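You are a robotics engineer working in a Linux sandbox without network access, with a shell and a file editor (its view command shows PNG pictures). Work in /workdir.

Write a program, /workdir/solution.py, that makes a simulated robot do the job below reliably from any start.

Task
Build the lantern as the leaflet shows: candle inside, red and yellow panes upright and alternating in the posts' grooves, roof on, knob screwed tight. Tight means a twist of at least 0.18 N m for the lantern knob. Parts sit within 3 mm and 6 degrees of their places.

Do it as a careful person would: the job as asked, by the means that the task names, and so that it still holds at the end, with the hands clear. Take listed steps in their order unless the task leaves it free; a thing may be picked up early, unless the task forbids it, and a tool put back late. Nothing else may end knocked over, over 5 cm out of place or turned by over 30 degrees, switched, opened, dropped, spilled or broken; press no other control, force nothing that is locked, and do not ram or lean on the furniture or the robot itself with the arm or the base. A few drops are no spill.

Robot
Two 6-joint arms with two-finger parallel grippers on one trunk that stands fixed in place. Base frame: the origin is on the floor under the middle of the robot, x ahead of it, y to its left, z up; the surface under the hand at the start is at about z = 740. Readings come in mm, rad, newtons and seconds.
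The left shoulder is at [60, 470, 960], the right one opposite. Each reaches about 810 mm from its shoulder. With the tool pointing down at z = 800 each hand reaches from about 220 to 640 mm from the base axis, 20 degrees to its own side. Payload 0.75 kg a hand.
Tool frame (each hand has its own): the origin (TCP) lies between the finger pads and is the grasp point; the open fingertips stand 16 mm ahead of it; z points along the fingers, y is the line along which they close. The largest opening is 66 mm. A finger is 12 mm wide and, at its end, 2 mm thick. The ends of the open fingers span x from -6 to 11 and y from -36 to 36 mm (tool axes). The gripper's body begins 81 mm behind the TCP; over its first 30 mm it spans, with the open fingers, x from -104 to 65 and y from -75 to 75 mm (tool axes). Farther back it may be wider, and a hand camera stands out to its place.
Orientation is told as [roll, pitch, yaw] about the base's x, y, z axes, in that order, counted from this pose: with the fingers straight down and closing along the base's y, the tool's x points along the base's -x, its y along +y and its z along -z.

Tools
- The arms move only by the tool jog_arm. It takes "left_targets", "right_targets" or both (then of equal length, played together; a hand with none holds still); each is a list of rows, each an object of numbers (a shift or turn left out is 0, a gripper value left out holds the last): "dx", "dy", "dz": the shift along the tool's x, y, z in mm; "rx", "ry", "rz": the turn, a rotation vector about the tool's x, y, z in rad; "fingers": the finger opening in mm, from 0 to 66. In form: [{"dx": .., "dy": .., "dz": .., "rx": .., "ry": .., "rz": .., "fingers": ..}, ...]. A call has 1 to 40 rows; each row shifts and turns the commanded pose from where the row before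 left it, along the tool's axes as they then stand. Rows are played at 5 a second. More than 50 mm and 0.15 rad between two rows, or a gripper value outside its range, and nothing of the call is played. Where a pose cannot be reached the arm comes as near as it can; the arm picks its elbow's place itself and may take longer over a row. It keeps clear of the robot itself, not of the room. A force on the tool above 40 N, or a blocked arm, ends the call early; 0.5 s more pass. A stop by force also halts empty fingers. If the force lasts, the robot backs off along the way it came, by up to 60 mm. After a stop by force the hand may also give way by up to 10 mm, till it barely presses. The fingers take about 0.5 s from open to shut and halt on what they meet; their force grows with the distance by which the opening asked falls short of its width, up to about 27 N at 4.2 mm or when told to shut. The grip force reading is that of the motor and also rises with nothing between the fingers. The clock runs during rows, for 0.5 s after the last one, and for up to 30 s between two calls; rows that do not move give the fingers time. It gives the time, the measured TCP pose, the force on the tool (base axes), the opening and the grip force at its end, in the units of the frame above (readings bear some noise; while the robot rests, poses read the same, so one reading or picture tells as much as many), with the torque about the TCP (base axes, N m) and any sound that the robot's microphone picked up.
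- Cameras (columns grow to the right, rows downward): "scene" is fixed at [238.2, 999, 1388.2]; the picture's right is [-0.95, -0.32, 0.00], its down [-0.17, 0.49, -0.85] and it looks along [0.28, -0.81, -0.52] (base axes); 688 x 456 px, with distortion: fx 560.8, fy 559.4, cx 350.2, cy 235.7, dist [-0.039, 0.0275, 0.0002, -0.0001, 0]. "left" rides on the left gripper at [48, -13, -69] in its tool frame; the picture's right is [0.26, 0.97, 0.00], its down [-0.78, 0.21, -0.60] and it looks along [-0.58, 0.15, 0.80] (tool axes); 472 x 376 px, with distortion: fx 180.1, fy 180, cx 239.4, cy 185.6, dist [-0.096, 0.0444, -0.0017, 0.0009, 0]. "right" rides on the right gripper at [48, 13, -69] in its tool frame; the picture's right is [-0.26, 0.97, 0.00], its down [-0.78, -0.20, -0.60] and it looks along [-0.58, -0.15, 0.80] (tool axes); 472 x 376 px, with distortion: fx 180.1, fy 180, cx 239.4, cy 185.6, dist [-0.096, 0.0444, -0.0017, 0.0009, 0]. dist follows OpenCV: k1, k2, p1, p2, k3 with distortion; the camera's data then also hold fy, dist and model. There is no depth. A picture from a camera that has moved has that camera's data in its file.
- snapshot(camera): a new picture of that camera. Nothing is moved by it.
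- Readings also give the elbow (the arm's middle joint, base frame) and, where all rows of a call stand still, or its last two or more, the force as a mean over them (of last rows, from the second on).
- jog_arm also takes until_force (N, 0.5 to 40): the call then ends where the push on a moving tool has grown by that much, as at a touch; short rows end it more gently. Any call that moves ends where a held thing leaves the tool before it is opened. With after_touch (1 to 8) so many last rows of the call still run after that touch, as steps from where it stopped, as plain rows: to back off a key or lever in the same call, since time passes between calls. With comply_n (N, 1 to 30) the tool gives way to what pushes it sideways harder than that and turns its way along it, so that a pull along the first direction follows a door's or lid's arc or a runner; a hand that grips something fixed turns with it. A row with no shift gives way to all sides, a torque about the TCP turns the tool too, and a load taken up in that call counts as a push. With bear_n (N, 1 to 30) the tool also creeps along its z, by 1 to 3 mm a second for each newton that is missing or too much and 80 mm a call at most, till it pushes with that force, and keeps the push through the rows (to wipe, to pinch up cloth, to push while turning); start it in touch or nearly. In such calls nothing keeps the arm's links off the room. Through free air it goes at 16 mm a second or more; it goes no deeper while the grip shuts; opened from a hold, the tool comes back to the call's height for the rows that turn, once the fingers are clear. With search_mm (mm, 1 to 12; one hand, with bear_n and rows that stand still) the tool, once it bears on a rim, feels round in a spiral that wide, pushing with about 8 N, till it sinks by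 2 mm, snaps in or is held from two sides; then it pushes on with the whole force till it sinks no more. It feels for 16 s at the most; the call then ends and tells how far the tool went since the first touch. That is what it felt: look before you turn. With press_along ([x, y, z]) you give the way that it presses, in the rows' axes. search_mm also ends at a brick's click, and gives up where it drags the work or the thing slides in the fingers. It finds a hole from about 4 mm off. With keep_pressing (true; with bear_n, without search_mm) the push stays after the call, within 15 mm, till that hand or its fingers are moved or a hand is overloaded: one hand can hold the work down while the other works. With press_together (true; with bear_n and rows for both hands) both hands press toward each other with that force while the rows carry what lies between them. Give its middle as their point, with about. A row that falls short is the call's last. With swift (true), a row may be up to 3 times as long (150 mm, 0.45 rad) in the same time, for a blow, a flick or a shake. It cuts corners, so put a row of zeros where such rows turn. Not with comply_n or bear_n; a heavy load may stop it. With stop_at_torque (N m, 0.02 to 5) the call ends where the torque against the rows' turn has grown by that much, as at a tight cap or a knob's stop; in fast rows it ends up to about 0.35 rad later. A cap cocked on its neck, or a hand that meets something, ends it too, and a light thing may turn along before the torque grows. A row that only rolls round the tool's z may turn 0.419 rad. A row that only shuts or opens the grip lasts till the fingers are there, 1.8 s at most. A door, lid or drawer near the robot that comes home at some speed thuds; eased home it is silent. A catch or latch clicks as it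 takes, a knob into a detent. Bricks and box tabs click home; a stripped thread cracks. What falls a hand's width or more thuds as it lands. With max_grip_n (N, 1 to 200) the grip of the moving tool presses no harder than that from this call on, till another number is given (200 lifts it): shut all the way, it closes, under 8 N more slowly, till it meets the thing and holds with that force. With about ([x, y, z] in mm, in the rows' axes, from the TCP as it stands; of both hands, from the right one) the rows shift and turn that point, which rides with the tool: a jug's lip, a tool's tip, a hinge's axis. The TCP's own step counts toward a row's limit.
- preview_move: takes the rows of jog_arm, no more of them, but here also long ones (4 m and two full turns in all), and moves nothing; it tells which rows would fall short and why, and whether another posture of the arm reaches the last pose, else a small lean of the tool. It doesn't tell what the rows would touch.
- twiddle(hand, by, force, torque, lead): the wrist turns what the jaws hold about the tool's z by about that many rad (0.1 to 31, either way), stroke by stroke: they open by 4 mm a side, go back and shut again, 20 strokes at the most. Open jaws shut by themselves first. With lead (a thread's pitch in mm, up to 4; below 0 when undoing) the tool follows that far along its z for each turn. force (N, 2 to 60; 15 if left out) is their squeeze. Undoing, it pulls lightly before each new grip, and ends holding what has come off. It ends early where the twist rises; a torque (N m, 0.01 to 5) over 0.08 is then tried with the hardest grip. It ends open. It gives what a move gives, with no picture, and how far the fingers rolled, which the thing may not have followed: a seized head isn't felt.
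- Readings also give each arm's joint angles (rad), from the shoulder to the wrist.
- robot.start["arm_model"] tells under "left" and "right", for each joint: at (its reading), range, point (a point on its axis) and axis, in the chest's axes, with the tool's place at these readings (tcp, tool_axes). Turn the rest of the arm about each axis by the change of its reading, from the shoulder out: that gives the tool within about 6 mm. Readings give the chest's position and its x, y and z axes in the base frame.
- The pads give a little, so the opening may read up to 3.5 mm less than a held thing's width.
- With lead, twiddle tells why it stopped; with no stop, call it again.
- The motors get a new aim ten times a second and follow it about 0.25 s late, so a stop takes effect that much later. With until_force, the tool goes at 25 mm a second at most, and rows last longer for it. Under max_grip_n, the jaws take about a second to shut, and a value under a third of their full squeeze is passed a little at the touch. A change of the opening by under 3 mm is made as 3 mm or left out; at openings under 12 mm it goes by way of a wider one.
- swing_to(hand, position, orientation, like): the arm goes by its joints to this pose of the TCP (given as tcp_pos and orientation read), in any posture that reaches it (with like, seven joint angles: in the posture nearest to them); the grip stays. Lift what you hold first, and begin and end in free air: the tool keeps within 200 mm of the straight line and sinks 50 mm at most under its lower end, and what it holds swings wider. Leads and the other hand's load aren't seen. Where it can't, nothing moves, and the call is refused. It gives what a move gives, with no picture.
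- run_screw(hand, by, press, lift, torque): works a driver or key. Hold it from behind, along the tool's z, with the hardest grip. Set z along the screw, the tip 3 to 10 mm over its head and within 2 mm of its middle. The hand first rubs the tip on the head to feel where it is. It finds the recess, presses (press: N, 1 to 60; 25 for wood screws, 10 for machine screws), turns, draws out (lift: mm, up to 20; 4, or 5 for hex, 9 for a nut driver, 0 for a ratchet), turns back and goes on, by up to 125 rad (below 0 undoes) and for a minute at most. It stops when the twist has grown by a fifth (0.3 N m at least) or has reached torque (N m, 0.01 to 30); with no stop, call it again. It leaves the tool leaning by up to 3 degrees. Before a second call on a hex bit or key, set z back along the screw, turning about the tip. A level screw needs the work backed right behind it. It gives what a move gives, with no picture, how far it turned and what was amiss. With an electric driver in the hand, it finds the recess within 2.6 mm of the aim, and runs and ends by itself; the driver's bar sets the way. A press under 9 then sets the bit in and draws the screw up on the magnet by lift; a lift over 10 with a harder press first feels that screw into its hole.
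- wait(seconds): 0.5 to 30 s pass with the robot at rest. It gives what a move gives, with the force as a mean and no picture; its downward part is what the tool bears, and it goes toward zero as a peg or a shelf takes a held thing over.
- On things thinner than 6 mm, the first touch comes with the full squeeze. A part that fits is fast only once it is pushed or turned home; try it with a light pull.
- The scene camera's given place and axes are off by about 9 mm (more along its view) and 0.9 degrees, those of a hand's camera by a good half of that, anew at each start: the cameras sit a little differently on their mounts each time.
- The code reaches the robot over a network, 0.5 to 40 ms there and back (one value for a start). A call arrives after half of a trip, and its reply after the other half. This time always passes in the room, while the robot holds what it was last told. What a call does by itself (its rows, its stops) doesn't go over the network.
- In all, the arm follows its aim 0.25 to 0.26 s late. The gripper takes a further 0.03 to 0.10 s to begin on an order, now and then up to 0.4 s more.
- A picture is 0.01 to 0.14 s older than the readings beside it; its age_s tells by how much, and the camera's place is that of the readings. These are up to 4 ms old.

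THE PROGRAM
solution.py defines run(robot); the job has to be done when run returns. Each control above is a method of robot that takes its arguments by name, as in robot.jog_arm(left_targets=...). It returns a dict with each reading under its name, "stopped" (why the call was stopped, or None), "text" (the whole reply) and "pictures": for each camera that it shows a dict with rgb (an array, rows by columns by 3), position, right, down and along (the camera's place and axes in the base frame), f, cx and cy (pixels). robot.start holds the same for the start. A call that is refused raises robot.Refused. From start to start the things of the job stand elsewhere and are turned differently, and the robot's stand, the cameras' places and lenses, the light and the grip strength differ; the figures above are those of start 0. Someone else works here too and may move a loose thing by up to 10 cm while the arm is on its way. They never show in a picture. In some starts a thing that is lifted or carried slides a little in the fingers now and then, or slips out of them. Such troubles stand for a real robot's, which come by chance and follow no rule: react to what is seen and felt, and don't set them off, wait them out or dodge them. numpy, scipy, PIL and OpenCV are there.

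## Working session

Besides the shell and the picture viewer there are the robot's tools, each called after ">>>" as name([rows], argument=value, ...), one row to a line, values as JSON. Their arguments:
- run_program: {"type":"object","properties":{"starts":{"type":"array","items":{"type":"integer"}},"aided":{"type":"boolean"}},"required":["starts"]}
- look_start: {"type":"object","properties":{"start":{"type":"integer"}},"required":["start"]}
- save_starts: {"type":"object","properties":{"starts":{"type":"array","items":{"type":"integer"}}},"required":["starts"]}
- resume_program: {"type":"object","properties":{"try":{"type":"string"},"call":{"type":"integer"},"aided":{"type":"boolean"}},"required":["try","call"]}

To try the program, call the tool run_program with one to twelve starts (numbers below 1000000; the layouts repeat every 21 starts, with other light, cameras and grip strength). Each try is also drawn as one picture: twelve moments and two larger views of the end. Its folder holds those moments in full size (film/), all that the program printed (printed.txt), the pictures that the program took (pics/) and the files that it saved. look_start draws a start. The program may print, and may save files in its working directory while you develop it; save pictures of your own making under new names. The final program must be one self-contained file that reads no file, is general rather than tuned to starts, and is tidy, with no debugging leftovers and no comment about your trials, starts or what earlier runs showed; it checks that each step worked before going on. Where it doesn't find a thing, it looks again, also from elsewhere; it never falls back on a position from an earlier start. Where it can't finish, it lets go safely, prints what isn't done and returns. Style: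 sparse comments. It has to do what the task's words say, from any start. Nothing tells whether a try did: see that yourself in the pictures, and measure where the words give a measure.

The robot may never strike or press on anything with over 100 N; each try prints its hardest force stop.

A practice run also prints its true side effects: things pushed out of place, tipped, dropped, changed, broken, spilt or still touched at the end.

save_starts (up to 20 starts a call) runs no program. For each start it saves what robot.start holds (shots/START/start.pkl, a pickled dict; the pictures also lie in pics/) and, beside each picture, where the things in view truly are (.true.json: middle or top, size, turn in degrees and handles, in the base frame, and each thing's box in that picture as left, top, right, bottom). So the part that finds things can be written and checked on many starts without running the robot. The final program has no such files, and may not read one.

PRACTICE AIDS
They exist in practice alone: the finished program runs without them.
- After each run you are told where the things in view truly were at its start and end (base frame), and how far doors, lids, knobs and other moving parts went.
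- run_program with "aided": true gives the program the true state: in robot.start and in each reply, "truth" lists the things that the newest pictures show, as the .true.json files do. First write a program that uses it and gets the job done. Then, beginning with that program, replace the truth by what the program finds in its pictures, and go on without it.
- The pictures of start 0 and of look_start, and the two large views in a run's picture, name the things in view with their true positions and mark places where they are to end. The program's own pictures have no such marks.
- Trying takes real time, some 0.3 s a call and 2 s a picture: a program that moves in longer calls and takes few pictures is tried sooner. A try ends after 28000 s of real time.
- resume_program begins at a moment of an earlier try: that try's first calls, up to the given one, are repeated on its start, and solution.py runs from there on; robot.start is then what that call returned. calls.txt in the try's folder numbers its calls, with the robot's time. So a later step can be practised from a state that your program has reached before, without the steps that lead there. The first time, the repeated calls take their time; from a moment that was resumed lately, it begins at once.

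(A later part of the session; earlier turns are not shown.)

```bash
cd /workdir && cat src/f_cell.py src/f_find.py
```

```text
# ---------------------------------------------------------------- the work place

ON_TABLE = np.array([1, 1, 0, 0, 0, .007])
IN_HAND = np.array([.8, .15, .8, .005, .02, .01])
SEATED = np.array([.2, .2, .2, .006, .006, .015])


class Cell:
    """The robot and everything on the table."""

    def __init__(self, robot):
        self.robot, self.belief = robot, Belief()
        self.left, self.right = self.arms = [Arm(robot, self.belief, name) for name in ('left', 'right')]
        self.overview = View(robot.start['pictures']['scene'])
        self.scene = Camera(self.belief, 'scene', None, self.overview.told, [7, 7, 12, .014, .014, .014])
        self.bodies, self.span, self.tried, self.mishaps = [], None, [], Counter()
        self.base, self.roof = self.body('base', BASE), self.body('roof', ROOF)
        self.candle, self.knob = self.body('candle', CANDLE), self.body('knob', KNOB)
        self.post_rack, self.pane_rack = self.body('post rack', POST_RACK), self.body('pane rack', PANE_RACK)
        self.posts = [self.body(f'post {k}', POST) for k in range(6)]
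        self.panes = [self.body(f'pane {k}', PANES[ANY]) for k in range(6)]
        for post, (x, y) in zip(self.posts, grid((25, -25), (-55, 0, 55))):
            post.put(self.post_rack, tf((x, y, 22)), [.2, .2, 0, .005, .005, .02])
        for pane, (y, x) in zip(self.panes, grid((-32, 32), (-93, 0, 93))):
            pane.put(self.pane_rack, tf((x, y, 8), rx(.052)), [.4, .3, 0, .012, .002, .005])

    def body(self, name, shape):
        self.bodies.append(Body(self.belief, name, shape))
        return self.bodies[-1]

    def placed(self):
        return [b for b in self.bodies if b.root().seat is not None]

    def other(self, arm):
        return self.right if arm is self.left else self.left

    def held(self, arm):
        return next((b for b in self.bodies if b.holder is arm), None)

    def bulk(self, body, frame):
        """The points of a thing and of what it bears, in a frame."""
        return np.vstack([np.zeros((0, 3))] + [apply(inv(frame) @ b.pose(), b.shape.points)
                                               for b in self.placed() if body in (b, b.root())])

    @contextmanager
    def supposing(self, places):
        """Lets things be elsewhere for a while: places maps each to its (holder, seat)."""
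        before = {body: (body.holder, body.seat) for body in places}
        try:
            for body, (holder, seat) in places.items():
                body.holder, body.seat = holder, seat @ inv(body.local()) @ body.seat
            yield
        finally:
            for body, (holder, seat) in before.items():
                body.holder, body.seat = holder, seat

    def wall(self):
        """Behind the parts stand the leaflet and the stores."""
        return self.span[1, 0] + 60

    def floor_gaps(self, points, ignore):
        """How far points on the table are from the things that stand on it."""
        gaps = np.full(points.shape[:-1], 500.0)
        for body in self.placed():
            if body.holder is None and body not in ignore:
                sides = ConvexHull(apply(body.pose(), body.shape.corners)[:, :2]).equations
                gaps = np.minimum(gaps, (points @ sides[:, :2].T + sides[:, 2]).max(-1))
        return gaps

    def picture(self, camera):
        view = View(self.robot.snapshot(camera=camera.name)['pictures'][camera.name])
        view.camera, view.reading, view.T = camera, camera.arm and camera.arm.reply, camera.pose()
        return view

    def mask_hands(self, view):
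        for arm in self.arms:
            if arm is view.camera.arm:
                view.hide([(FINGERS[side], arm.pose() @ tf((0, side * arm.opening / 2, 0))) for side in (1, -1)])
            else:
                view.hide_balls(arm.balls(arm.q, arm.pose(), arm.opening))

    def find_fingers(self, arm, view):
        for side, tip in arm.tips.items():
            tip.put(arm, tf((0, side * arm.opening / 2, 0)), [0, .1, 0, 0, 0, 0])
        absorb(self.belief, view, arm.camera, arm.tips.values(), [])

    def take_in(self, view, bodies=None):
        """Learns from a picture, which may be an earlier one."""
        arm = view.camera.arm
        now = arm and arm.reply
        for body in self.bodies:
            body.fit, body.points = 0.0, 0
        if view.reading is not now:
            arm.read(view.reading)
        absorb(self.belief, view, view.camera, self.placed() if bodies is None else bodies, self.placed())
        if view.reading is not now:
            arm.read(now)
        return view

    def look(self, arm, bodies=None, fingers=False):
        view = self.picture(arm.camera)
        if fingers:
            self.find_fingers(arm, view)
        self.mask_hands(view)
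        self.belief.loosen(arm.name + ' zeros', [3e-4] * 6)
        return self.take_in(view, bodies)

    def look_around(self, bodies=None):
        view = self.picture(self.scene)
        self.mask_hands(view)
        return self.take_in(view, bodies)

    def doubt(self, body, scale=1.0):
        """Allows for the thing having shifted since it was last seen."""
        root = body.root()
        if root.holder is None:
            root.loosen(ON_TABLE * scale, tf(root.middle()))
        else:
            root.loosen(IN_HAND * scale, root.holder.pose() @ tf(PINCH))

    def showing(self, root):
        """How well, and at how many points, a thing and all that it bears fit the last picture."""
        family = [b for b in self.placed() if root in (b, b.root())]
        points = sum(b.points for b in family)
        return sum(b.fit * b.points for b in family) / max(points, 1), points

    def sight(self, arm, *bodies, scale=1.0, without=None, aside=False):
        """Measures things in a new picture, and aside in one of the scene camera too.

        It allows for a small shift or, if that fits clearly better, for a larger one."""
        views = [self.look_around([]), self.look(arm, [])] if aside else [self.look(arm, [])]
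        belief, x, P, tries = self.belief, self.belief.x, self.belief.P, []
        for wider in (scale, 5):
            belief.x, belief.P, fits = x.copy(), P.copy(), []
            for body in bodies:
                self.doubt(body, wider)
            for view in views:
                self.take_in(view, [b for b in self.placed() if b is not without])
                fits += [fit for fit, points in (self.showing(b.root()) for b in bodies) if points >= 10]
            worth = np.mean(fits or [1]) - .12 * len(tries)
            tries.append((worth, belief.x, belief.P, {b: (b.fit, b.points) for b in self.bodies}))
            print('    sight', [b.name for b in bodies], wider, np.round(fits, 2)) if len(tries) > 1 or worth < .75 or aside else None  #dev
            if worth > .75:
                break
        _, belief.x, belief.P, fits = max(tries, key=first)
        for body in self.bodies:
            body.fit, body.points = fits[body]
        for body in [*(b.root() for b in bodies), *bodies]:
            fit, points = self.showing(body)
            least = .55 if body.holder is None and body in (self.candle, self.knob) else .3
            if fit < least and points >= 25 and body.root().holder is None:
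                raise Lost(body)

    def park(self, arm):
        T = leaning((330, arm.side * 520, 1050), 0, 0)
        if norm(arm.pose()[:3, 3] - T[:3, 3]) > 40:
            self.go(arm, T, make_way=False)

    def go(self, arm, T, opening=None, level=False, make_way=True):
        load = self.bulk(self.held(arm), arm.pose())
        route, goal = Route(Space(self, arm), max(opening or 0, arm.opening), load, level), arm.joints_for(T)
        way = route.find(arm.q, goal, 40 if make_way else 300) if route.room(goal) > 0 or not make_way else None
        if way is not None:
            return self.moved(arm, arm.follow(route.pace(way), opening))
        if not make_way:
            raise Trouble(f'the {arm.name} arm finds no free way')
        if self.held(self.other(arm)) is None:
            self.park(self.other(arm))
        self.go(arm, T, opening, level, False)

    def move(self, arm, *poses, step=15, learn=.3):
        self.moved(arm, arm.move(poses, step, learn=learn))

    def moved(self, arm, stopped):
        body = self.held(arm)
        if body and not body.grasp.hold.fits(arm.opening):
            raise Lost(body)
        if stopped:
            raise Trouble(f'the {arm.name} arm was stopped: {stopped}')
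# ---------------------------------------------------------------- finding things on the table

CELL = 4.0
MAP_X, MAP_Y = np.arange(230, 900, CELL), np.arange(-760, 860, CELL)
MAP = grid(MAP_X, MAP_Y).reshape(len(MAP_X), -1, 2)
OUTLOOKS = ((400, 430, 1070, 0, .1), (380, 170, 1060, 0, 0), (490, 140, 1040, -.5, .3), (460, 330, 1040, -1.4, 0),
            (570, 300, 1030, -2.7, -.5), (440, 230, 1030, 1.1, 0))
GLANCES = np.array([leaning((0, 0, 0), heading, tilt) @ tf((15, side, -distance)) for heading, tilt, side, distance
                    in grid(circle(12), (0, -.35, .35, -.7, .7, -1, 1), (0, -110, 110), (190, 250, 330))])


def lying(shape):
    T = turn(ry(np.pi / 2)) @ tf(-shape.middle)
    return lift(-apply(T, shape.corners)[:, 2].min()) @ T


def spun(yaws, T=np.eye(4)):
    return [turn(rz(yaw)) @ T for yaw in yaws]


# For each shape: the colours that give it away, and the ways in which it can rest on the table.
FACING = np.linspace(-1.3, 1.3, 17)
SIGNS = {
    BASE: ([WOOD], spun(circle(6) / 6)),
    ROOF: ([RED], spun(circle(6) / 6)),
    POST_RACK: ([PINE], spun(np.pi + FACING)),
    PANE_RACK: ([PINE], spun(FACING - np.pi / 2)),
    CANDLE: ([GOLD, GREY], spun([0])),
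    KNOB: ([GOLD], spun([0]) + spun(circle(12), lying(KNOB))),
}


def chroma(rgb):
    rgb = np.asarray(rgb, np.float32)
    return (rgb - rgb.mean(-1, keepdims=True)) / (rgb.sum(-1, keepdims=True) + .1)


def likeness(rgb, colour):
    if colour == GREY:
        around = cv2.morphologyEx(rgb, cv2.MORPH_CLOSE, np.ones((9, 9)))
        dots = np.clip(((around - rgb).min(-1) - .04) / .15, 0, 1) * np.clip((around.min(-1) - .85) / .15, 0, 1)
        return cv2.dilate(dots, np.ones((3, 3)))
    seen, due = chroma(rgb), chroma(colour)
    along = seen @ unit(due).astype(np.float32)
    return np.clip((along / norm(due) - .4) / .35, 0, 1) * np.clip((along / (norm(seen) + 1e-6) - .9) / .06, 0, 1)


def covered(view, scene):
    mask = np.zeros(view.free.shape, np.uint8)
    for shape, T in scene:
        for solid in shape.solids:
            uv = view.project(apply(T, solid.corners))
            if np.abs(uv).max() < 2000:
                cv2.fillConvexPoly(mask, cv2.convexHull(np.round(uv).astype(np.int32)), 1)
    return cv2.dilate(mask, np.ones((5, 5))) > 0


def colour_map(views, colour, height, scene):
    """How much each cell of the table, at a height over it, shows a colour that the scene does not explain."""
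    X = np.dstack([MAP, np.full(MAP.shape[:2], TABLE_Z + height)])
    total = np.zeros((*MAP.shape[:2], 2))
    for view in views:
        free = view.free & ~covered(view, scene)
        uv = view.project(X)
        weight = view.sees(uv) * np.minimum(500 / norm(X - view.T[:3, 3]), 1.3) ** 2
        total += sample(np.dstack([likeness(view.img, colour) * free, free]).astype(np.float32), uv) * weight[..., None]
    return (total[..., 0] / np.maximum(total[..., 1], .5)).astype(np.float32)


def stencil(points):
    """A filter for the colour map that answers to a patch of this outline with none of its colour around."""
    size = int(norm(points).max() / CELL) + 6
    inside = np.zeros((2 * size + 1,) * 2, np.uint8)
    cv2.fillConvexPoly(inside, cv2.convexHull(np.round(points[:, ::-1] / CELL + size).astype(np.int32)), 1)
    rim = cv2.dilate(inside, np.ones((11, 11))) - cv2.dilate(inside, np.ones((3, 3)))
    return (inside / inside.sum() - rim / rim.sum()).astype(np.float32)


def guesses(views, shape, colour, scene, allowed):
    """Yields (strength, rough poses) for each place at which the colour hints at the shape."""
    rests = SIGNS[shape][1]
    corners = np.vstack([solid.corners for solid in shape.solids if solid.colour == colour])
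    patches = [apply(rest, corners) for rest in rests]
    colours = colour_map(views, colour, patches[0][:, 2].mean(), scene)
    heat = np.array([cv2.filter2D(colours, -1, stencil(patch[:, :2] - patch[:, :2].mean(0)), borderType=cv2.BORDER_CONSTANT)
                     for patch in patches]) * allowed
    least = max(.25 * heat.max(), .15) if shape.radius > 80 else .04
    for _ in range(3 if shape.radius > 80 else 24 if colour == GREY else 8):
        best, i, j = np.unravel_index(heat.argmax(), heat.shape)
        here = heat[:, i, j].copy()
        if here[best] < least:
            return
        yield here[best], [tf((*(MAP[i, j] - patches[k][:, :2].mean(0)), TABLE_Z)) @ rests[k]
                           for k in np.argsort(-here)[:3 if shape.radius > 80 else 24] if here[k] > .6 * here[best]]
        heat[:, norm(MAP - MAP[i, j]) < max(.4 * shape.radius, 24)] = 0


def align(views, group, T, scene, shift, spin, lean):
    """Slides and turns some (shape, seat) on the table from T to where their edges show best: (score, pose)."""
    pivot, members = apply(T, group[0][0].middle), [(shape, T @ seat) for shape, seat in group]
    fits = [(group[0][0].radius / 4, 0.0, np.zeros(6))]
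    for view in views:
        outlines = [(Outline(view, *member, [m for m in members if m is not member] + scene), member[1]) for member in members]
        parts = [(view, outline, twist_slopes(view, M, outline.X, pivot)) for outline, M in outlines if len(outline) > 3]
        if parts:
            spread = np.diag([shift, shift, 150 * lean, lean, lean, spin]) ** 2
            fits.append((sum(len(outline) for _, outline, _ in parts), *search(parts, spread, .4 if lean else .15)))
    points, scores, _ = zip(*fits)
    d = max(fits, key=lambda fit: fit[0] * fit[1])[2]
    return np.average(scores, weights=points), tf(pivot + d[:3], rz(d[5])) @ tf(-pivot) @ T


class Lookout(Cell):
    def scene_without(self, body):
        return [(b.shape, b.pose()) for b in self.placed() if body not in (b, b.root())]

    def spot(self, views, body, near=None, radius=150, shunned=(), lean=0.0):
        """The (score, pose) at which a thing, with all that it bears, shows best on the table."""
        group = [(body.shape, np.eye(4))] + [(b.shape, b.local()) for b in self.bodies if b.holder is body]
        scene, found = self.scene_without(body), [(0.0, None)]
        for view in views:
            self.take_in(view, [])
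        allowed = np.minimum(*(norm(MAP - arm.shoulder[:2]) for arm in self.arms)) < 830
        allowed &= self.floor_gaps(MAP, [body]) > 0
        for place in shunned:
            allowed &= norm(MAP - place[:2]) > 25
        if near is not None:
            allowed &= norm(MAP - near[:2]) < radius
        for colour in SIGNS[body.shape][0]:
            for strength, poses in guesses(views, body.shape, colour, scene, allowed):
                X = apply(poses[0], body.shape.points)
                best = sorted(views, key=lambda v: -v.sees(v.project(X)).mean() * v.f[0] / norm(X[0] - v.T[:3, 3]))[:3]
                tries = sorted((align(best, group, T, scene, 5 + body.shape.radius / 20, .12, lean) for T in poses), key=first)
                score, T = max((align(best, group, T, scene, 3.5, .06, lean) for _, T in tries[-2:]), key=first)
                found.append((score * (1 if body.shape is CANDLE else min(strength / .5, 1) ** .5), T))
        print('    spot', body.name, ' '.join(f'{s:.2f}@{T[:2, 3].round()}' for s, T in sorted(found[1:], key=first)[::-1][:3])) if not lean else None  #dev
        score, T = max(found, key=first)
        if body is self.base and len(group) > 1 and score:
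            score, T = max((align(views[-1:], group, T @ spin, scene, 2, .02, 0) for spin in turns(6)), key=first)
        return score, T

    def pin(self, view, body, T, shift):
        """Takes T for the place of a thing if the picture bears it out."""
        body.put(None, T)
        body.loosen([shift, shift, 0, 0, 0, .08], tf(body.middle()))
        self.take_in(view, [b for b in self.placed() if b is body or b.holder is body is not self.pane_rack])
        fit, points = self.showing(body)
        body.missing = fit < .5 or points < 12
        return not body.missing

    def glance(self, point, body=None):
        """Looks at a point from a place where nothing is in the way; each call for it takes another one."""
        options = []
        for arm in self.arms:
            poses = tf(point) @ GLANCES
            postures = arm.solve(poses)
            costs = (strain(postures) + norm(GLANCES[:, :3, 3]) / 100 + np.abs(postures - arm.q).max(1) / 3
                     + 3 * (self.held(arm) is not None) + np.where(poses[:, 2, 3] < TABLE_Z + 220, np.inf, 0))
            for place in self.tried:
                costs += 3 * (norm(poses[:, :3, 3] - place) < 90)
            options += [(costs[k], arm, poses[k], postures[k]) for k in np.flatnonzero(costs < np.inf)]
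        spaces, best = {arm: Space(self, arm, alone=True) for arm in self.arms}, (np.inf,)
        targets = point + grid(*[(-15, 15)] * 2, (0,))
        for cost, arm, T, q in sorted(options, key=first):
            if cost >= best[0]:
                break
            held, move = self.held(arm), T @ inv(arm.pose())
            if spaces[arm].gaps(arm.balls(q, T, arm.opening, self.bulk(held, arm.pose()))).min() > 16:
                scene = [(b.shape, move @ b.pose() if b.root() is held else b.pose())
                         for b in self.placed() if body not in (b, b.root())]
                eye = apply(move, arm.camera.pose()[:3, 3])
                best = min(best, (cost + 6 * (cast(scene, eye, targets - eye)[0] < .97).mean(), arm, T), key=first)
        if best[0] == np.inf:
            return self.look_around()
        _, arm, T = best
        self.tried.append(T[:3, 3])
        self.go(arm, T, None if self.held(arm) else 50, level=self.held(arm) in (self.base, self.roof))
        return self.look(arm, [b for b in self.placed() if body not in (b, b.root())])

    def find(self, body, views=()):
        """Looks for a thing on the table, from more and more places, and checks each find from close by."""
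        if body.shape not in SIGNS:  #dev
            raise Trouble('no search yet')  #dev
        near = None if body.seat is None else body.middle()
        places = grid((380, 520, 660), np.arange(-540, 700, 200), (TABLE_Z,))
        if near is not None:
            near[2] = TABLE_Z
            places = [near, near, *sorted(places, key=lambda place: norm(place - near))[:8]]
        views, shunned, self.tried = list(views), [], []
        for place in [None] * 3 * bool(views) + list(places):
            if place is not None:
                views.append(self.glance(place, body))
            score, T = self.spot(views, body, shunned=shunned)
            if score > .4:
                middle = apply(T, body.shape.middle)
                body.put(None, T)
                tried, self.tried = self.tried, []
                views.append(self.glance(middle, body))
                self.tried += tried
                score, T = self.spot(views[-1:], body, middle, 50)
                if score > .45 and self.pin(views[-1], body, T, 3):
                    return
                shunned.append(middle)
        raise Trouble(f'the {body.name} cannot be found')

    def redness(self, pane, views):
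        X, seen = apply(pane.pose(), grid((-22, 0, 22), (0,), (30, 50, 75, 95))), []
        others = [(p.shape, p.pose()) for p in self.panes if p is not pane]
        for view in views:
            eye, uv = view.T[:3, 3], view.project(X)
            clear = view.sees(uv) & (cast(others, eye, X - eye)[0] > 1) & (np.abs(unit(X - eye) @ pane.pose()[:3, 1]) > .3)
            rgb = sample(view.img, uv)[clear]
            seen += list(1 - rgb[:, 1] / np.maximum(rgb[:, 0], .05))
        return np.median(seen) if len(seen) > 4 else .44

    def tell_colours(self, views):
        """The three reddest panes are the red ones."""
        for _ in range(6):
            levels = np.array([self.redness(pane, views) for pane in self.panes])
            print('    redness', levels.round(2))  #dev
            if (levels > .5).sum() == 3 or (levels < .38).sum() == 3:
                break
            views.append(self.glance(self.pane_rack.middle() + 60 * UP))
        for rank, k in enumerate(np.argsort(levels)):
            self.panes[k].shape = PANES[YELLOW if rank < 3 else RED]

    def outlooks(self):
        views = []
        for arm in self.arms:
            self.park(self.other(arm))
            for x, y, z, heading, tilt in OUTLOOKS:
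                self.go(arm, leaning((x, arm.side * y, z), arm.side * heading, tilt), 36)
                views.append(self.look(arm, [], fingers=True))
        self.park(self.right)
        return views + [self.look_around([])]

    def survey(self):
        """Finds all things, and with them the errors of the arms and cameras."""
        views, large = self.outlooks(), [self.base, self.post_rack, self.roof, self.pane_rack]
        for body in large:
            finds = sorted(((*self.spot([view], body, lean=.03), view) for view in views[:-1]), key=first)[::-1]
            if not any(self.pin(view, body, T, 30) for score, T, view in finds[:3] if score > .3):
                body.seat = None
        counts = dict.fromkeys(large, 0)
        for view in sorted(views, key=lambda view: -len(view.outlines)):
            self.take_in(view, [b for b in self.placed() if b not in self.panes])
            for body in large:
                counts[body] += body.seen(.5, 30)
        print('    counts', list(counts.values()))  #dev
        for body in large:
            if counts[body] < 2:
                body.seat = None
        for body in [*large, self.knob, self.candle]:
            if body.seat is None:
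                self.find(body, views)
        self.tell_colours(views)
        X = np.vstack([apply(b.pose(), b.shape.corners) for b in self.bodies])[:, :2]
        self.span = np.array([X.min(0), X.max(0)])
```

```bash
cd /workdir && cat src/g_plans.py src/h_skills.py
```

```text
# ---------------------------------------------------------------- choosing how to carry a thing

class Hold:
    """A way to pinch a thing: the tool's pose in the thing's frame. Only a final hold serves to put it down."""

    def __init__(self, point, heading, tilt, width, cost=0.0, final=True):
        self.pose = leaning(point, heading, np.radians(tilt)) @ tf(-PINCH)
        self.tilt, self.width, self.opening, self.cost, self.final = tilt, width, width + 20, cost, final

    def fits(self, opening):
        return max(self.width - 4.5, .7) < opening < self.width + 3.5

    def balls(self, opening):
        B = hand_balls(opening)
        return np.c_[apply(self.pose, B[:, :3]), B[:, 3]]


class Handling:
    """The holds for a kind of thing, which looks the same after each of so many equal turns."""

    def __init__(self, holds, spins, level=False):
        self.holds, self.spins, self.level = holds, turns(spins), level

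    @lru_cache(None)
    def passes(self, given):
        """The (cost, hold, spin) with which the other hand can take the thing over."""
        options, A = [], given.balls(given.width)
        for hold in () if self.level else self.holds:
            B = np.vstack([hold.balls(hold.width), hold.balls(hold.opening)])
            for spin in self.spins[::max(len(self.spins) // 8, 1)]:
                gaps = cdist(A[:, :3], apply(spin, B[:, :3])) - A[:, 3:] - B[:, 3]
                fingers, hands = gaps.min(), gaps[np.ix_(A[:, 3] > 11, B[:, 3] > 11)].min()
                if fingers > 5 and hands > 20:
                    options.append((hold.cost + (max(45 - hands, 0) / 25) ** 2 + max(9 - fingers, 0) / 3, hold, spin))
        return options


class Grasp:
    """One hand's turn at a thing. If it takes over from the other hand, meeting is where that one holds it."""

    def __init__(self, arm, hold, spin):
        self.arm, self.hold, self.spin, self.meeting = arm, hold, spin, None


class Plan:
    def __init__(self, cost, body, grasps, target=None):
        self.cost, self.body, self.grasps, self.target = cost, body, grasps, target

    def __lt__(self, other):
        return self.cost < other.cost


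def cheapest(plans):
    return min((plan for plan in plans if plan), default=None)


def axis_holds(height, width, tilts, headings=(0,), final=True):
    return [Hold((0, 0, height), heading, tilt, width, cost, final)
            for tilt, cost in tilts.items() for heading in headings]


BASE_HANDLING = Handling(axis_holds(
    ROD_TOP - 26, 6, {0: .3, -15: .2, 20: .5, -30: 0, -45: 0, -60: .3, -75: 1, 40: 1.5, 60: 2.5, 75: 3},
    circle(3) / 6), 6, level=True)
ROOF_HANDLING = Handling(axis_holds(
    47, 34, {0: 0, -15: .4, 15: .4, -30: 1, 30: 1, -42: 2, 42: 2}, circle(3) / 6), 6, level=True)
CANDLE_HANDLING = Handling(
    axis_holds(36, 32, {60: .3, 72: .6})
    + axis_holds(58, 32, {sign * tilt: tilt / 150 for tilt in (0, 25, 42, 48, 54, 60, 66, 72) for sign in (1, -1)}), 72)
KNOB_HANDLING = Handling(
    [Hold((-PINCH[0], 0, 10), 0, 0, 28)]
    + axis_holds(9, 28, {90: 0, -90: 0, 110: .3, -110: .3, 130: .8, -128: .8, 70: .5, -70: .5, 180: 0}, final=False)
    + axis_holds(11, 28, {25: .3, -25: .3, 45: .6, -38: .6}, final=False), 24)
POST_HANDLING = Handling([Hold((0, 0, POST_TOP - 18), np.pi / 2 + k * SIXTH, tilt, 18, (tilt / 25) ** 2 + (k % 3 > 0))
                          for k in range(6) for tilt in (0, -15, 15, -30, 30)], 1)
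PANE_TOP_HOLDS = [Hold((3, 0, PANE_HEIGHT - 16), heading, tilt, 3, cost) for heading, tilt, cost in (
    (0, 0, 0), (0, -12, 0), (0, -25, .6), (0, -38, 1.5), (np.pi, 22, .6), (np.pi, 35, 1.2))]
PANE_HANDLING = Handling(PANE_TOP_HOLDS + [
    Hold((-19, 0, height), heading, tilt, 3, cost, final=False) for heading, tilt, height, cost in (
        (0, 78, 72, 0), (0, 70, 70, .3), (0, 85, 78, .3), (0, 60, 70, .6), (0, 45, 85, 1),
        (np.pi, -60, 80, .5), (np.pi, -45, 85, .8))], 2)

MEETING_TURNS = Rotation.from_euler('yxz', grid(circle(16), (-.35, 0, .35), (-.5, 0, .5))).as_matrix()
MEETING_PLACES = grid((330, 400, 470), (-110, 0, 110), (960, 1040))


def taking(G):
    return np.stack([G @ lift(-50), G @ lift(-22), G, lift(25) @ G], -3)


def placing(G, entry):
    return np.stack([lift(entry + 20) @ G, lift(entry / 2) @ G, G, G @ lift(-35)], -3)


class Planner(Lookout):
    def first_grasps(self, space, body, handling):
        if body.holder is space.arm:
            yield Plan(0, body, [body.grasp])
        for hold in () if body.holder in self.arms else handling.holds:
            G = body.pose() @ handling.spins @ hold.pose
            slope = np.abs(G[:, 2, 1])
            options = space.ranked(taking(G), hold.opening, np.where(slope > .45, np.inf, hold.cost + 6 * slope))
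            for cost, k in islice(options, 6 if handling.level else 1):
                yield Plan(cost + self.mishaps[space.arm, hold], body, [Grasp(space.arm, hold, handling.spins[k])])

    def meeting(self, spaces, body, giver, taker):
        """The (cost, pose) of the thing in the air at which it passes most easily from hand to hand."""
        tools = {giver.arm: giver.hold.pose, taker.arm: taker.spin @ taker.hold.pose}
        across = apply(tools[self.left], (0, 0, -HAND)) - apply(tools[self.right], (0, 0, -HAND))
        R = MEETING_TURNS @ Rotation.align_vectors([(0, 1, 0)], [across])[0].as_matrix()
        M = np.tile(np.eye(4), (len(MEETING_PLACES), len(R), 1, 1))
        M[..., :3, :3], M[..., :3, 3] = R, MEETING_PLACES[:, None] - R @ giver.hold.pose[:3, 3]
        M = M.reshape(-1, 4, 4)
        guess, best = (1 - M[:, 2, 2]) / 2, (np.inf, None)
        ways = {arm: np.stack([M @ G @ lift(-55), M @ G], 1) for arm, G in tools.items()}
        postures = {arm: arm.solve(way.reshape(-1, 4, 4)).reshape(-1, 2, 6) for arm, way in ways.items()}
        for Q in postures.values():
            guess = guess + np.maximum(strain(Q[:, 0]), strain(Q[:, 1]))
        for k in np.argsort(guess)[:60]:
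            if guess[k] >= best[0] - .2:
                break
            if spaces[giver.arm].gaps(np.pad(apply(M[k], body.shape.points), ((0, 0), (0, 1)))).min() > 25:
                cost = guess[k] + sum(spaces[arm].tightness(postures[arm][k], ways[arm][k], 45, 30) for arm in tools)
                best = min(best, (cost, M[k]), key=first)
        return best

    def can_carry(self, space, body, grasp, target, entry):
        G = body.pose() @ grasp.spin @ grasp.hold.pose
        ends = grasp.arm.solve(np.array([lift(25) @ G, lift(entry + 20) @ target @ grasp.hold.pose]))
        return Route(space, grasp.hold.width, self.bulk(body, G), level=True).find(*ends, 25) is not None

    def choose(self, bodies, handling, targets, entry=None, costs=0.0):
        """The easiest plan to bring one of some like things to one of the targets, if need be from hand to hand.

        With an entry the targets are seats that begin to engage at that height, else places on the table."""
        without = {body: {arm: Space(self, arm, [body], alone=True) for arm in self.arms} for body in [None, *bodies]}
        queue = sorted(plan for space in without[None].values() for body in bodies
                       for plan in self.first_grasps(space, body, handling))
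        done, best = set(), Plan(np.inf, None, [])
        while queue and queue[0].cost < best.cost - .2:
            plan = heappop(queue)
            body, last, after = plan.body, plan.grasps[-1], without[plan.body]
            if (last.arm, last.hold) in done:
                continue
            if len(plan.grasps) > 1 and last.meeting is None:
                more, last.meeting = self.meeting(after, body, plan.grasps[-2], last)
                heappush(queue, Plan(plan.cost + more, body, plan.grasps))
                continue
            if not handling.level:
                done.add((last.arm, last.hold))
            if last.hold.final or entry is None:
                ways = placing(np.array(targets) @ last.hold.pose, entry or 10)
                for cost, k in after[last.arm].ranked(ways, last.hold.width + 12, plan.cost + costs, best.cost):
                    if not handling.level or self.can_carry(after[last.arm], body, last, targets[k], entry or 10):
                        best = Plan(cost, body, plan.grasps, targets[k])
                        break
            for cost, hold, spin in handling.passes(last.hold) if len(plan.grasps) < 3 else ():
                taker = Grasp(self.other(last.arm), hold, spin)
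                heappush(queue, Plan(plan.cost + 3 + cost + self.mishaps[taker.arm, hold], body, plan.grasps + [taker]))
        return best if best.grasps else None
# ---------------------------------------------------------------- taking and placing

SEARCH = [(0, 0), (0, 0), (0, 1.5), (0, -1.5), (1.5, 0), (-1.5, 0), (0, 0)]


class Hands(Planner):
    plan = None

    def take(self, body, grasp):
        arm, hold = grasp.arm, grasp.hold

        def back(distance):
            return body.pose() @ grasp.spin @ hold.pose @ lift(-distance)

        self.go(arm, back(50), hold.opening)
        self.sight(arm, body)
        self.move(arm, back(24))
        self.sight(arm, body)
        self.move(arm, back(0), step=9)
        arm.settle(back(0), PINCH, 1.2)
        st(arm, 'at ' + body.name, back(0))  #dev
        arm.grip(0)
        st(arm, 'shut', back(0))  #dev
        if not hold.fits(arm.opening):
            raise Trouble(f'the fingers did not close on the {body.name}')
        off = inv(back(0) @ tf(PINCH)) @ arm.pose() @ tf(PINCH)
        off = tf(off[:3, 3] * [1, 0, 1], ry(rv(off[:3, :3])[1]))
        body.put(arm, inv(hold.pose @ tf(PINCH) @ off @ tf(-PINCH)))
        body.grasp = grasp
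        self.doubt(body)

    def fetch(self, plan):
        """Picks a thing up and passes it on until the last hand of the plan has it."""
        body, arm, self.plan = plan.body, plan.grasps[0].arm, plan
        print('fetch', body.name, f'{plan.cost:.1f}', '>'.join(f'{g.arm.name[0]}{g.hold.tilt}' for g in plan.grasps), plan.target[:3, 3].round())  #dev
        if len(plan.grasps) == 1:
            self.park(self.other(arm))
        if body.holder is not arm:
            self.take(body, plan.grasps[0])
            self.move(arm, lift(38 if body is self.base else 25) @ arm.pose(), step=8, learn=0)
        for grasp in plan.grasps[1:]:
            self.go(arm, grasp.meeting @ inv(body.local()))
            self.sight(arm, body)
            self.take(body, grasp)
            self.withdraw(arm, 55)
            arm = grasp.arm
        return arm

    def withdraw(self, arm, distance=35):
        arm.grip(min(arm.opening + 14, 66))
        for T in (arm.pose() @ lift(-distance), lift(distance) @ arm.pose(), arm.pose() @ lift(-20)):
            if within_limits(arm.solve(T)):
                return self.move(arm, T, step=12)

    def set_down(self, arm, T, level=False):
        body = self.held(arm)
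        self.go(arm, lift(30) @ T @ inv(body.local()), level=level)
        self.sight(arm, body)
        self.move(arm, lift(-1) @ T @ inv(body.local()), step=5, learn=0)
        body.put(None, T)
        self.doubt(body, 2)
        self.withdraw(arm)
        self.sight(arm, body)

    def inspect(self, arm, G):
        """Measures how the held thing sits in the fingers, close to the tool pose G where two cameras see it well."""
        body, space, best = self.held(arm), Space(self, arm), (np.inf, G)
        scene = [(b.shape, b.pose()) for b in self.placed() if b is not body] + [(STAND, np.eye(4))]
        eye, load = (inv(arm.pose()) @ arm.camera.pose())[:3, 3], self.bulk(body, arm.pose())
        around = apply(body.local(), body.shape.corners[:, None] + grid(*[(-9, 9)] * 3)).reshape(-1, 3)
        around = around[::len(around) // 50 | 1]
        for shift in sorted(grid(*[np.arange(-240, 241, 40)] * 2, (0, 50, 100)), key=norm):
            T, cost = tf(shift) @ G, norm(shift) / 250
            q = arm.solve(T)
            if cost >= best[0] or not strain(q) < 4:
                continue
            B, X = arm.balls(q, T, arm.opening, load), apply(T, around)
            cost += 3 * (1 - self.overview.sees_past(np.vstack([B[B[:, 3] > 0], space.other]), X).mean())
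            if cost < best[0] and space.gaps(B).min() > 15:
                for weight, place in ((6, apply(T, eye)), (2, self.overview.T[:3, 3])):
                    cost += weight * (cast(scene, place, X - place)[0] < 1e8).mean()
                best = min(best, (cost, T), key=first)
        self.go(arm, best[1])
        self.sight(arm, body, aside=True)

    def offset(self, body, seat):
        """Where the end of a part that goes in first is from its place in a seat."""
        tip = np.array([0, 0, -TENON if body in self.posts else 0])
        return apply(inv(self.base.pose() @ seat) @ body.pose(), tip) - tip

    def push_home(self, arm, seat, entry):
        """Lowers the held part into its seat in the base; it begins to engage at the height entry."""
        body = self.held(arm)
        slender = body in self.posts + self.panes

        def tool(height, shift=(0, 0)):
            return self.base.pose() @ seat @ tf((*shift, height)) @ inv(body.local())

        def sinks(height, shift):
            self.move(arm, tool(height, shift), step=2.5, learn=0)
            if body is self.knob and self.offset(body, seat)[2] > height + 3:
                for angle in np.copysign(1.5, arm.q[5]) * np.array([-1, 1]):
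                    self.moved(arm, arm.roll(angle, .2))
            sp(self, body, seat, 'tried')  #dev
            *aside, lag = self.offset(body, seat) - [*shift, height]
            return lag < 3.2 and norm(aside) < 4

        for shift in SEARCH:
            if slender:
                self.inspect(arm, tool(entry + 20))
                sp(self, body, seat, 'inspected')  #dev
            self.go(arm, tool(entry + 20), level=body is self.roof)
            for attempt in range(3):
                self.sight(arm, self.base, *[body] * (not slender), scale=.1 if attempt else 1,
                           without=slender and body, aside=body is self.roof)
                self.move(arm, *[tool(entry + 18, shift)] * (attempt > 0), tool(entry + 6, shift), step=6, learn=.6)
                sp(self, body, seat, f'over {shift}')  #dev
                if norm(self.offset(body, seat)[:2] - shift) < 1.3:
                    break
            if all(sinks(height, shift) for height in (entry - 6, entry - 12) if height > 0):
                break
            self.move(arm, tool(entry + 20, shift), step=6, learn=0)
        else:
            raise Trouble(f'the {body.name} does not go in')
        for depth in (4, 9):
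            self.move(arm, tool(-depth), step=9, learn=0)
            sp(self, body, seat, 'home')  #dev
            *aside, height = self.offset(body, seat)
            if norm(aside) > 4:
                break
            if height < 2.5:
                return
        raise Trouble(f'the {body.name} sticks')

    def insert(self, arm, seat, entry):
        body = self.held(arm)
        try:
            self.push_home(arm, seat, entry)
        except Trouble:
            *aside, height = self.offset(body, seat)
            if norm(aside) > 8 or height > entry + 5:
                raise
            if not body.missing:
                self.move(arm, lift(entry + 15 - height) @ arm.pose(), step=6, learn=0)
                raise
            # It has slipped from the fingers over its seat, and may well have slid home.
            body.missing = False
        body.put(self.base, seat, SEATED * 8)
        self.withdraw(arm)
        self.sight(arm, body)
        print('   seated', body.name, self.offset(body, seat).round(1), f'{body.fit:.2f}/{body.points}')  #dev
        if body.seen() and norm(self.offset(body, seat)) > 4 and body is not self.knob:
            raise Lost(body)
        body.put(self.base, seat, SEATED)
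```

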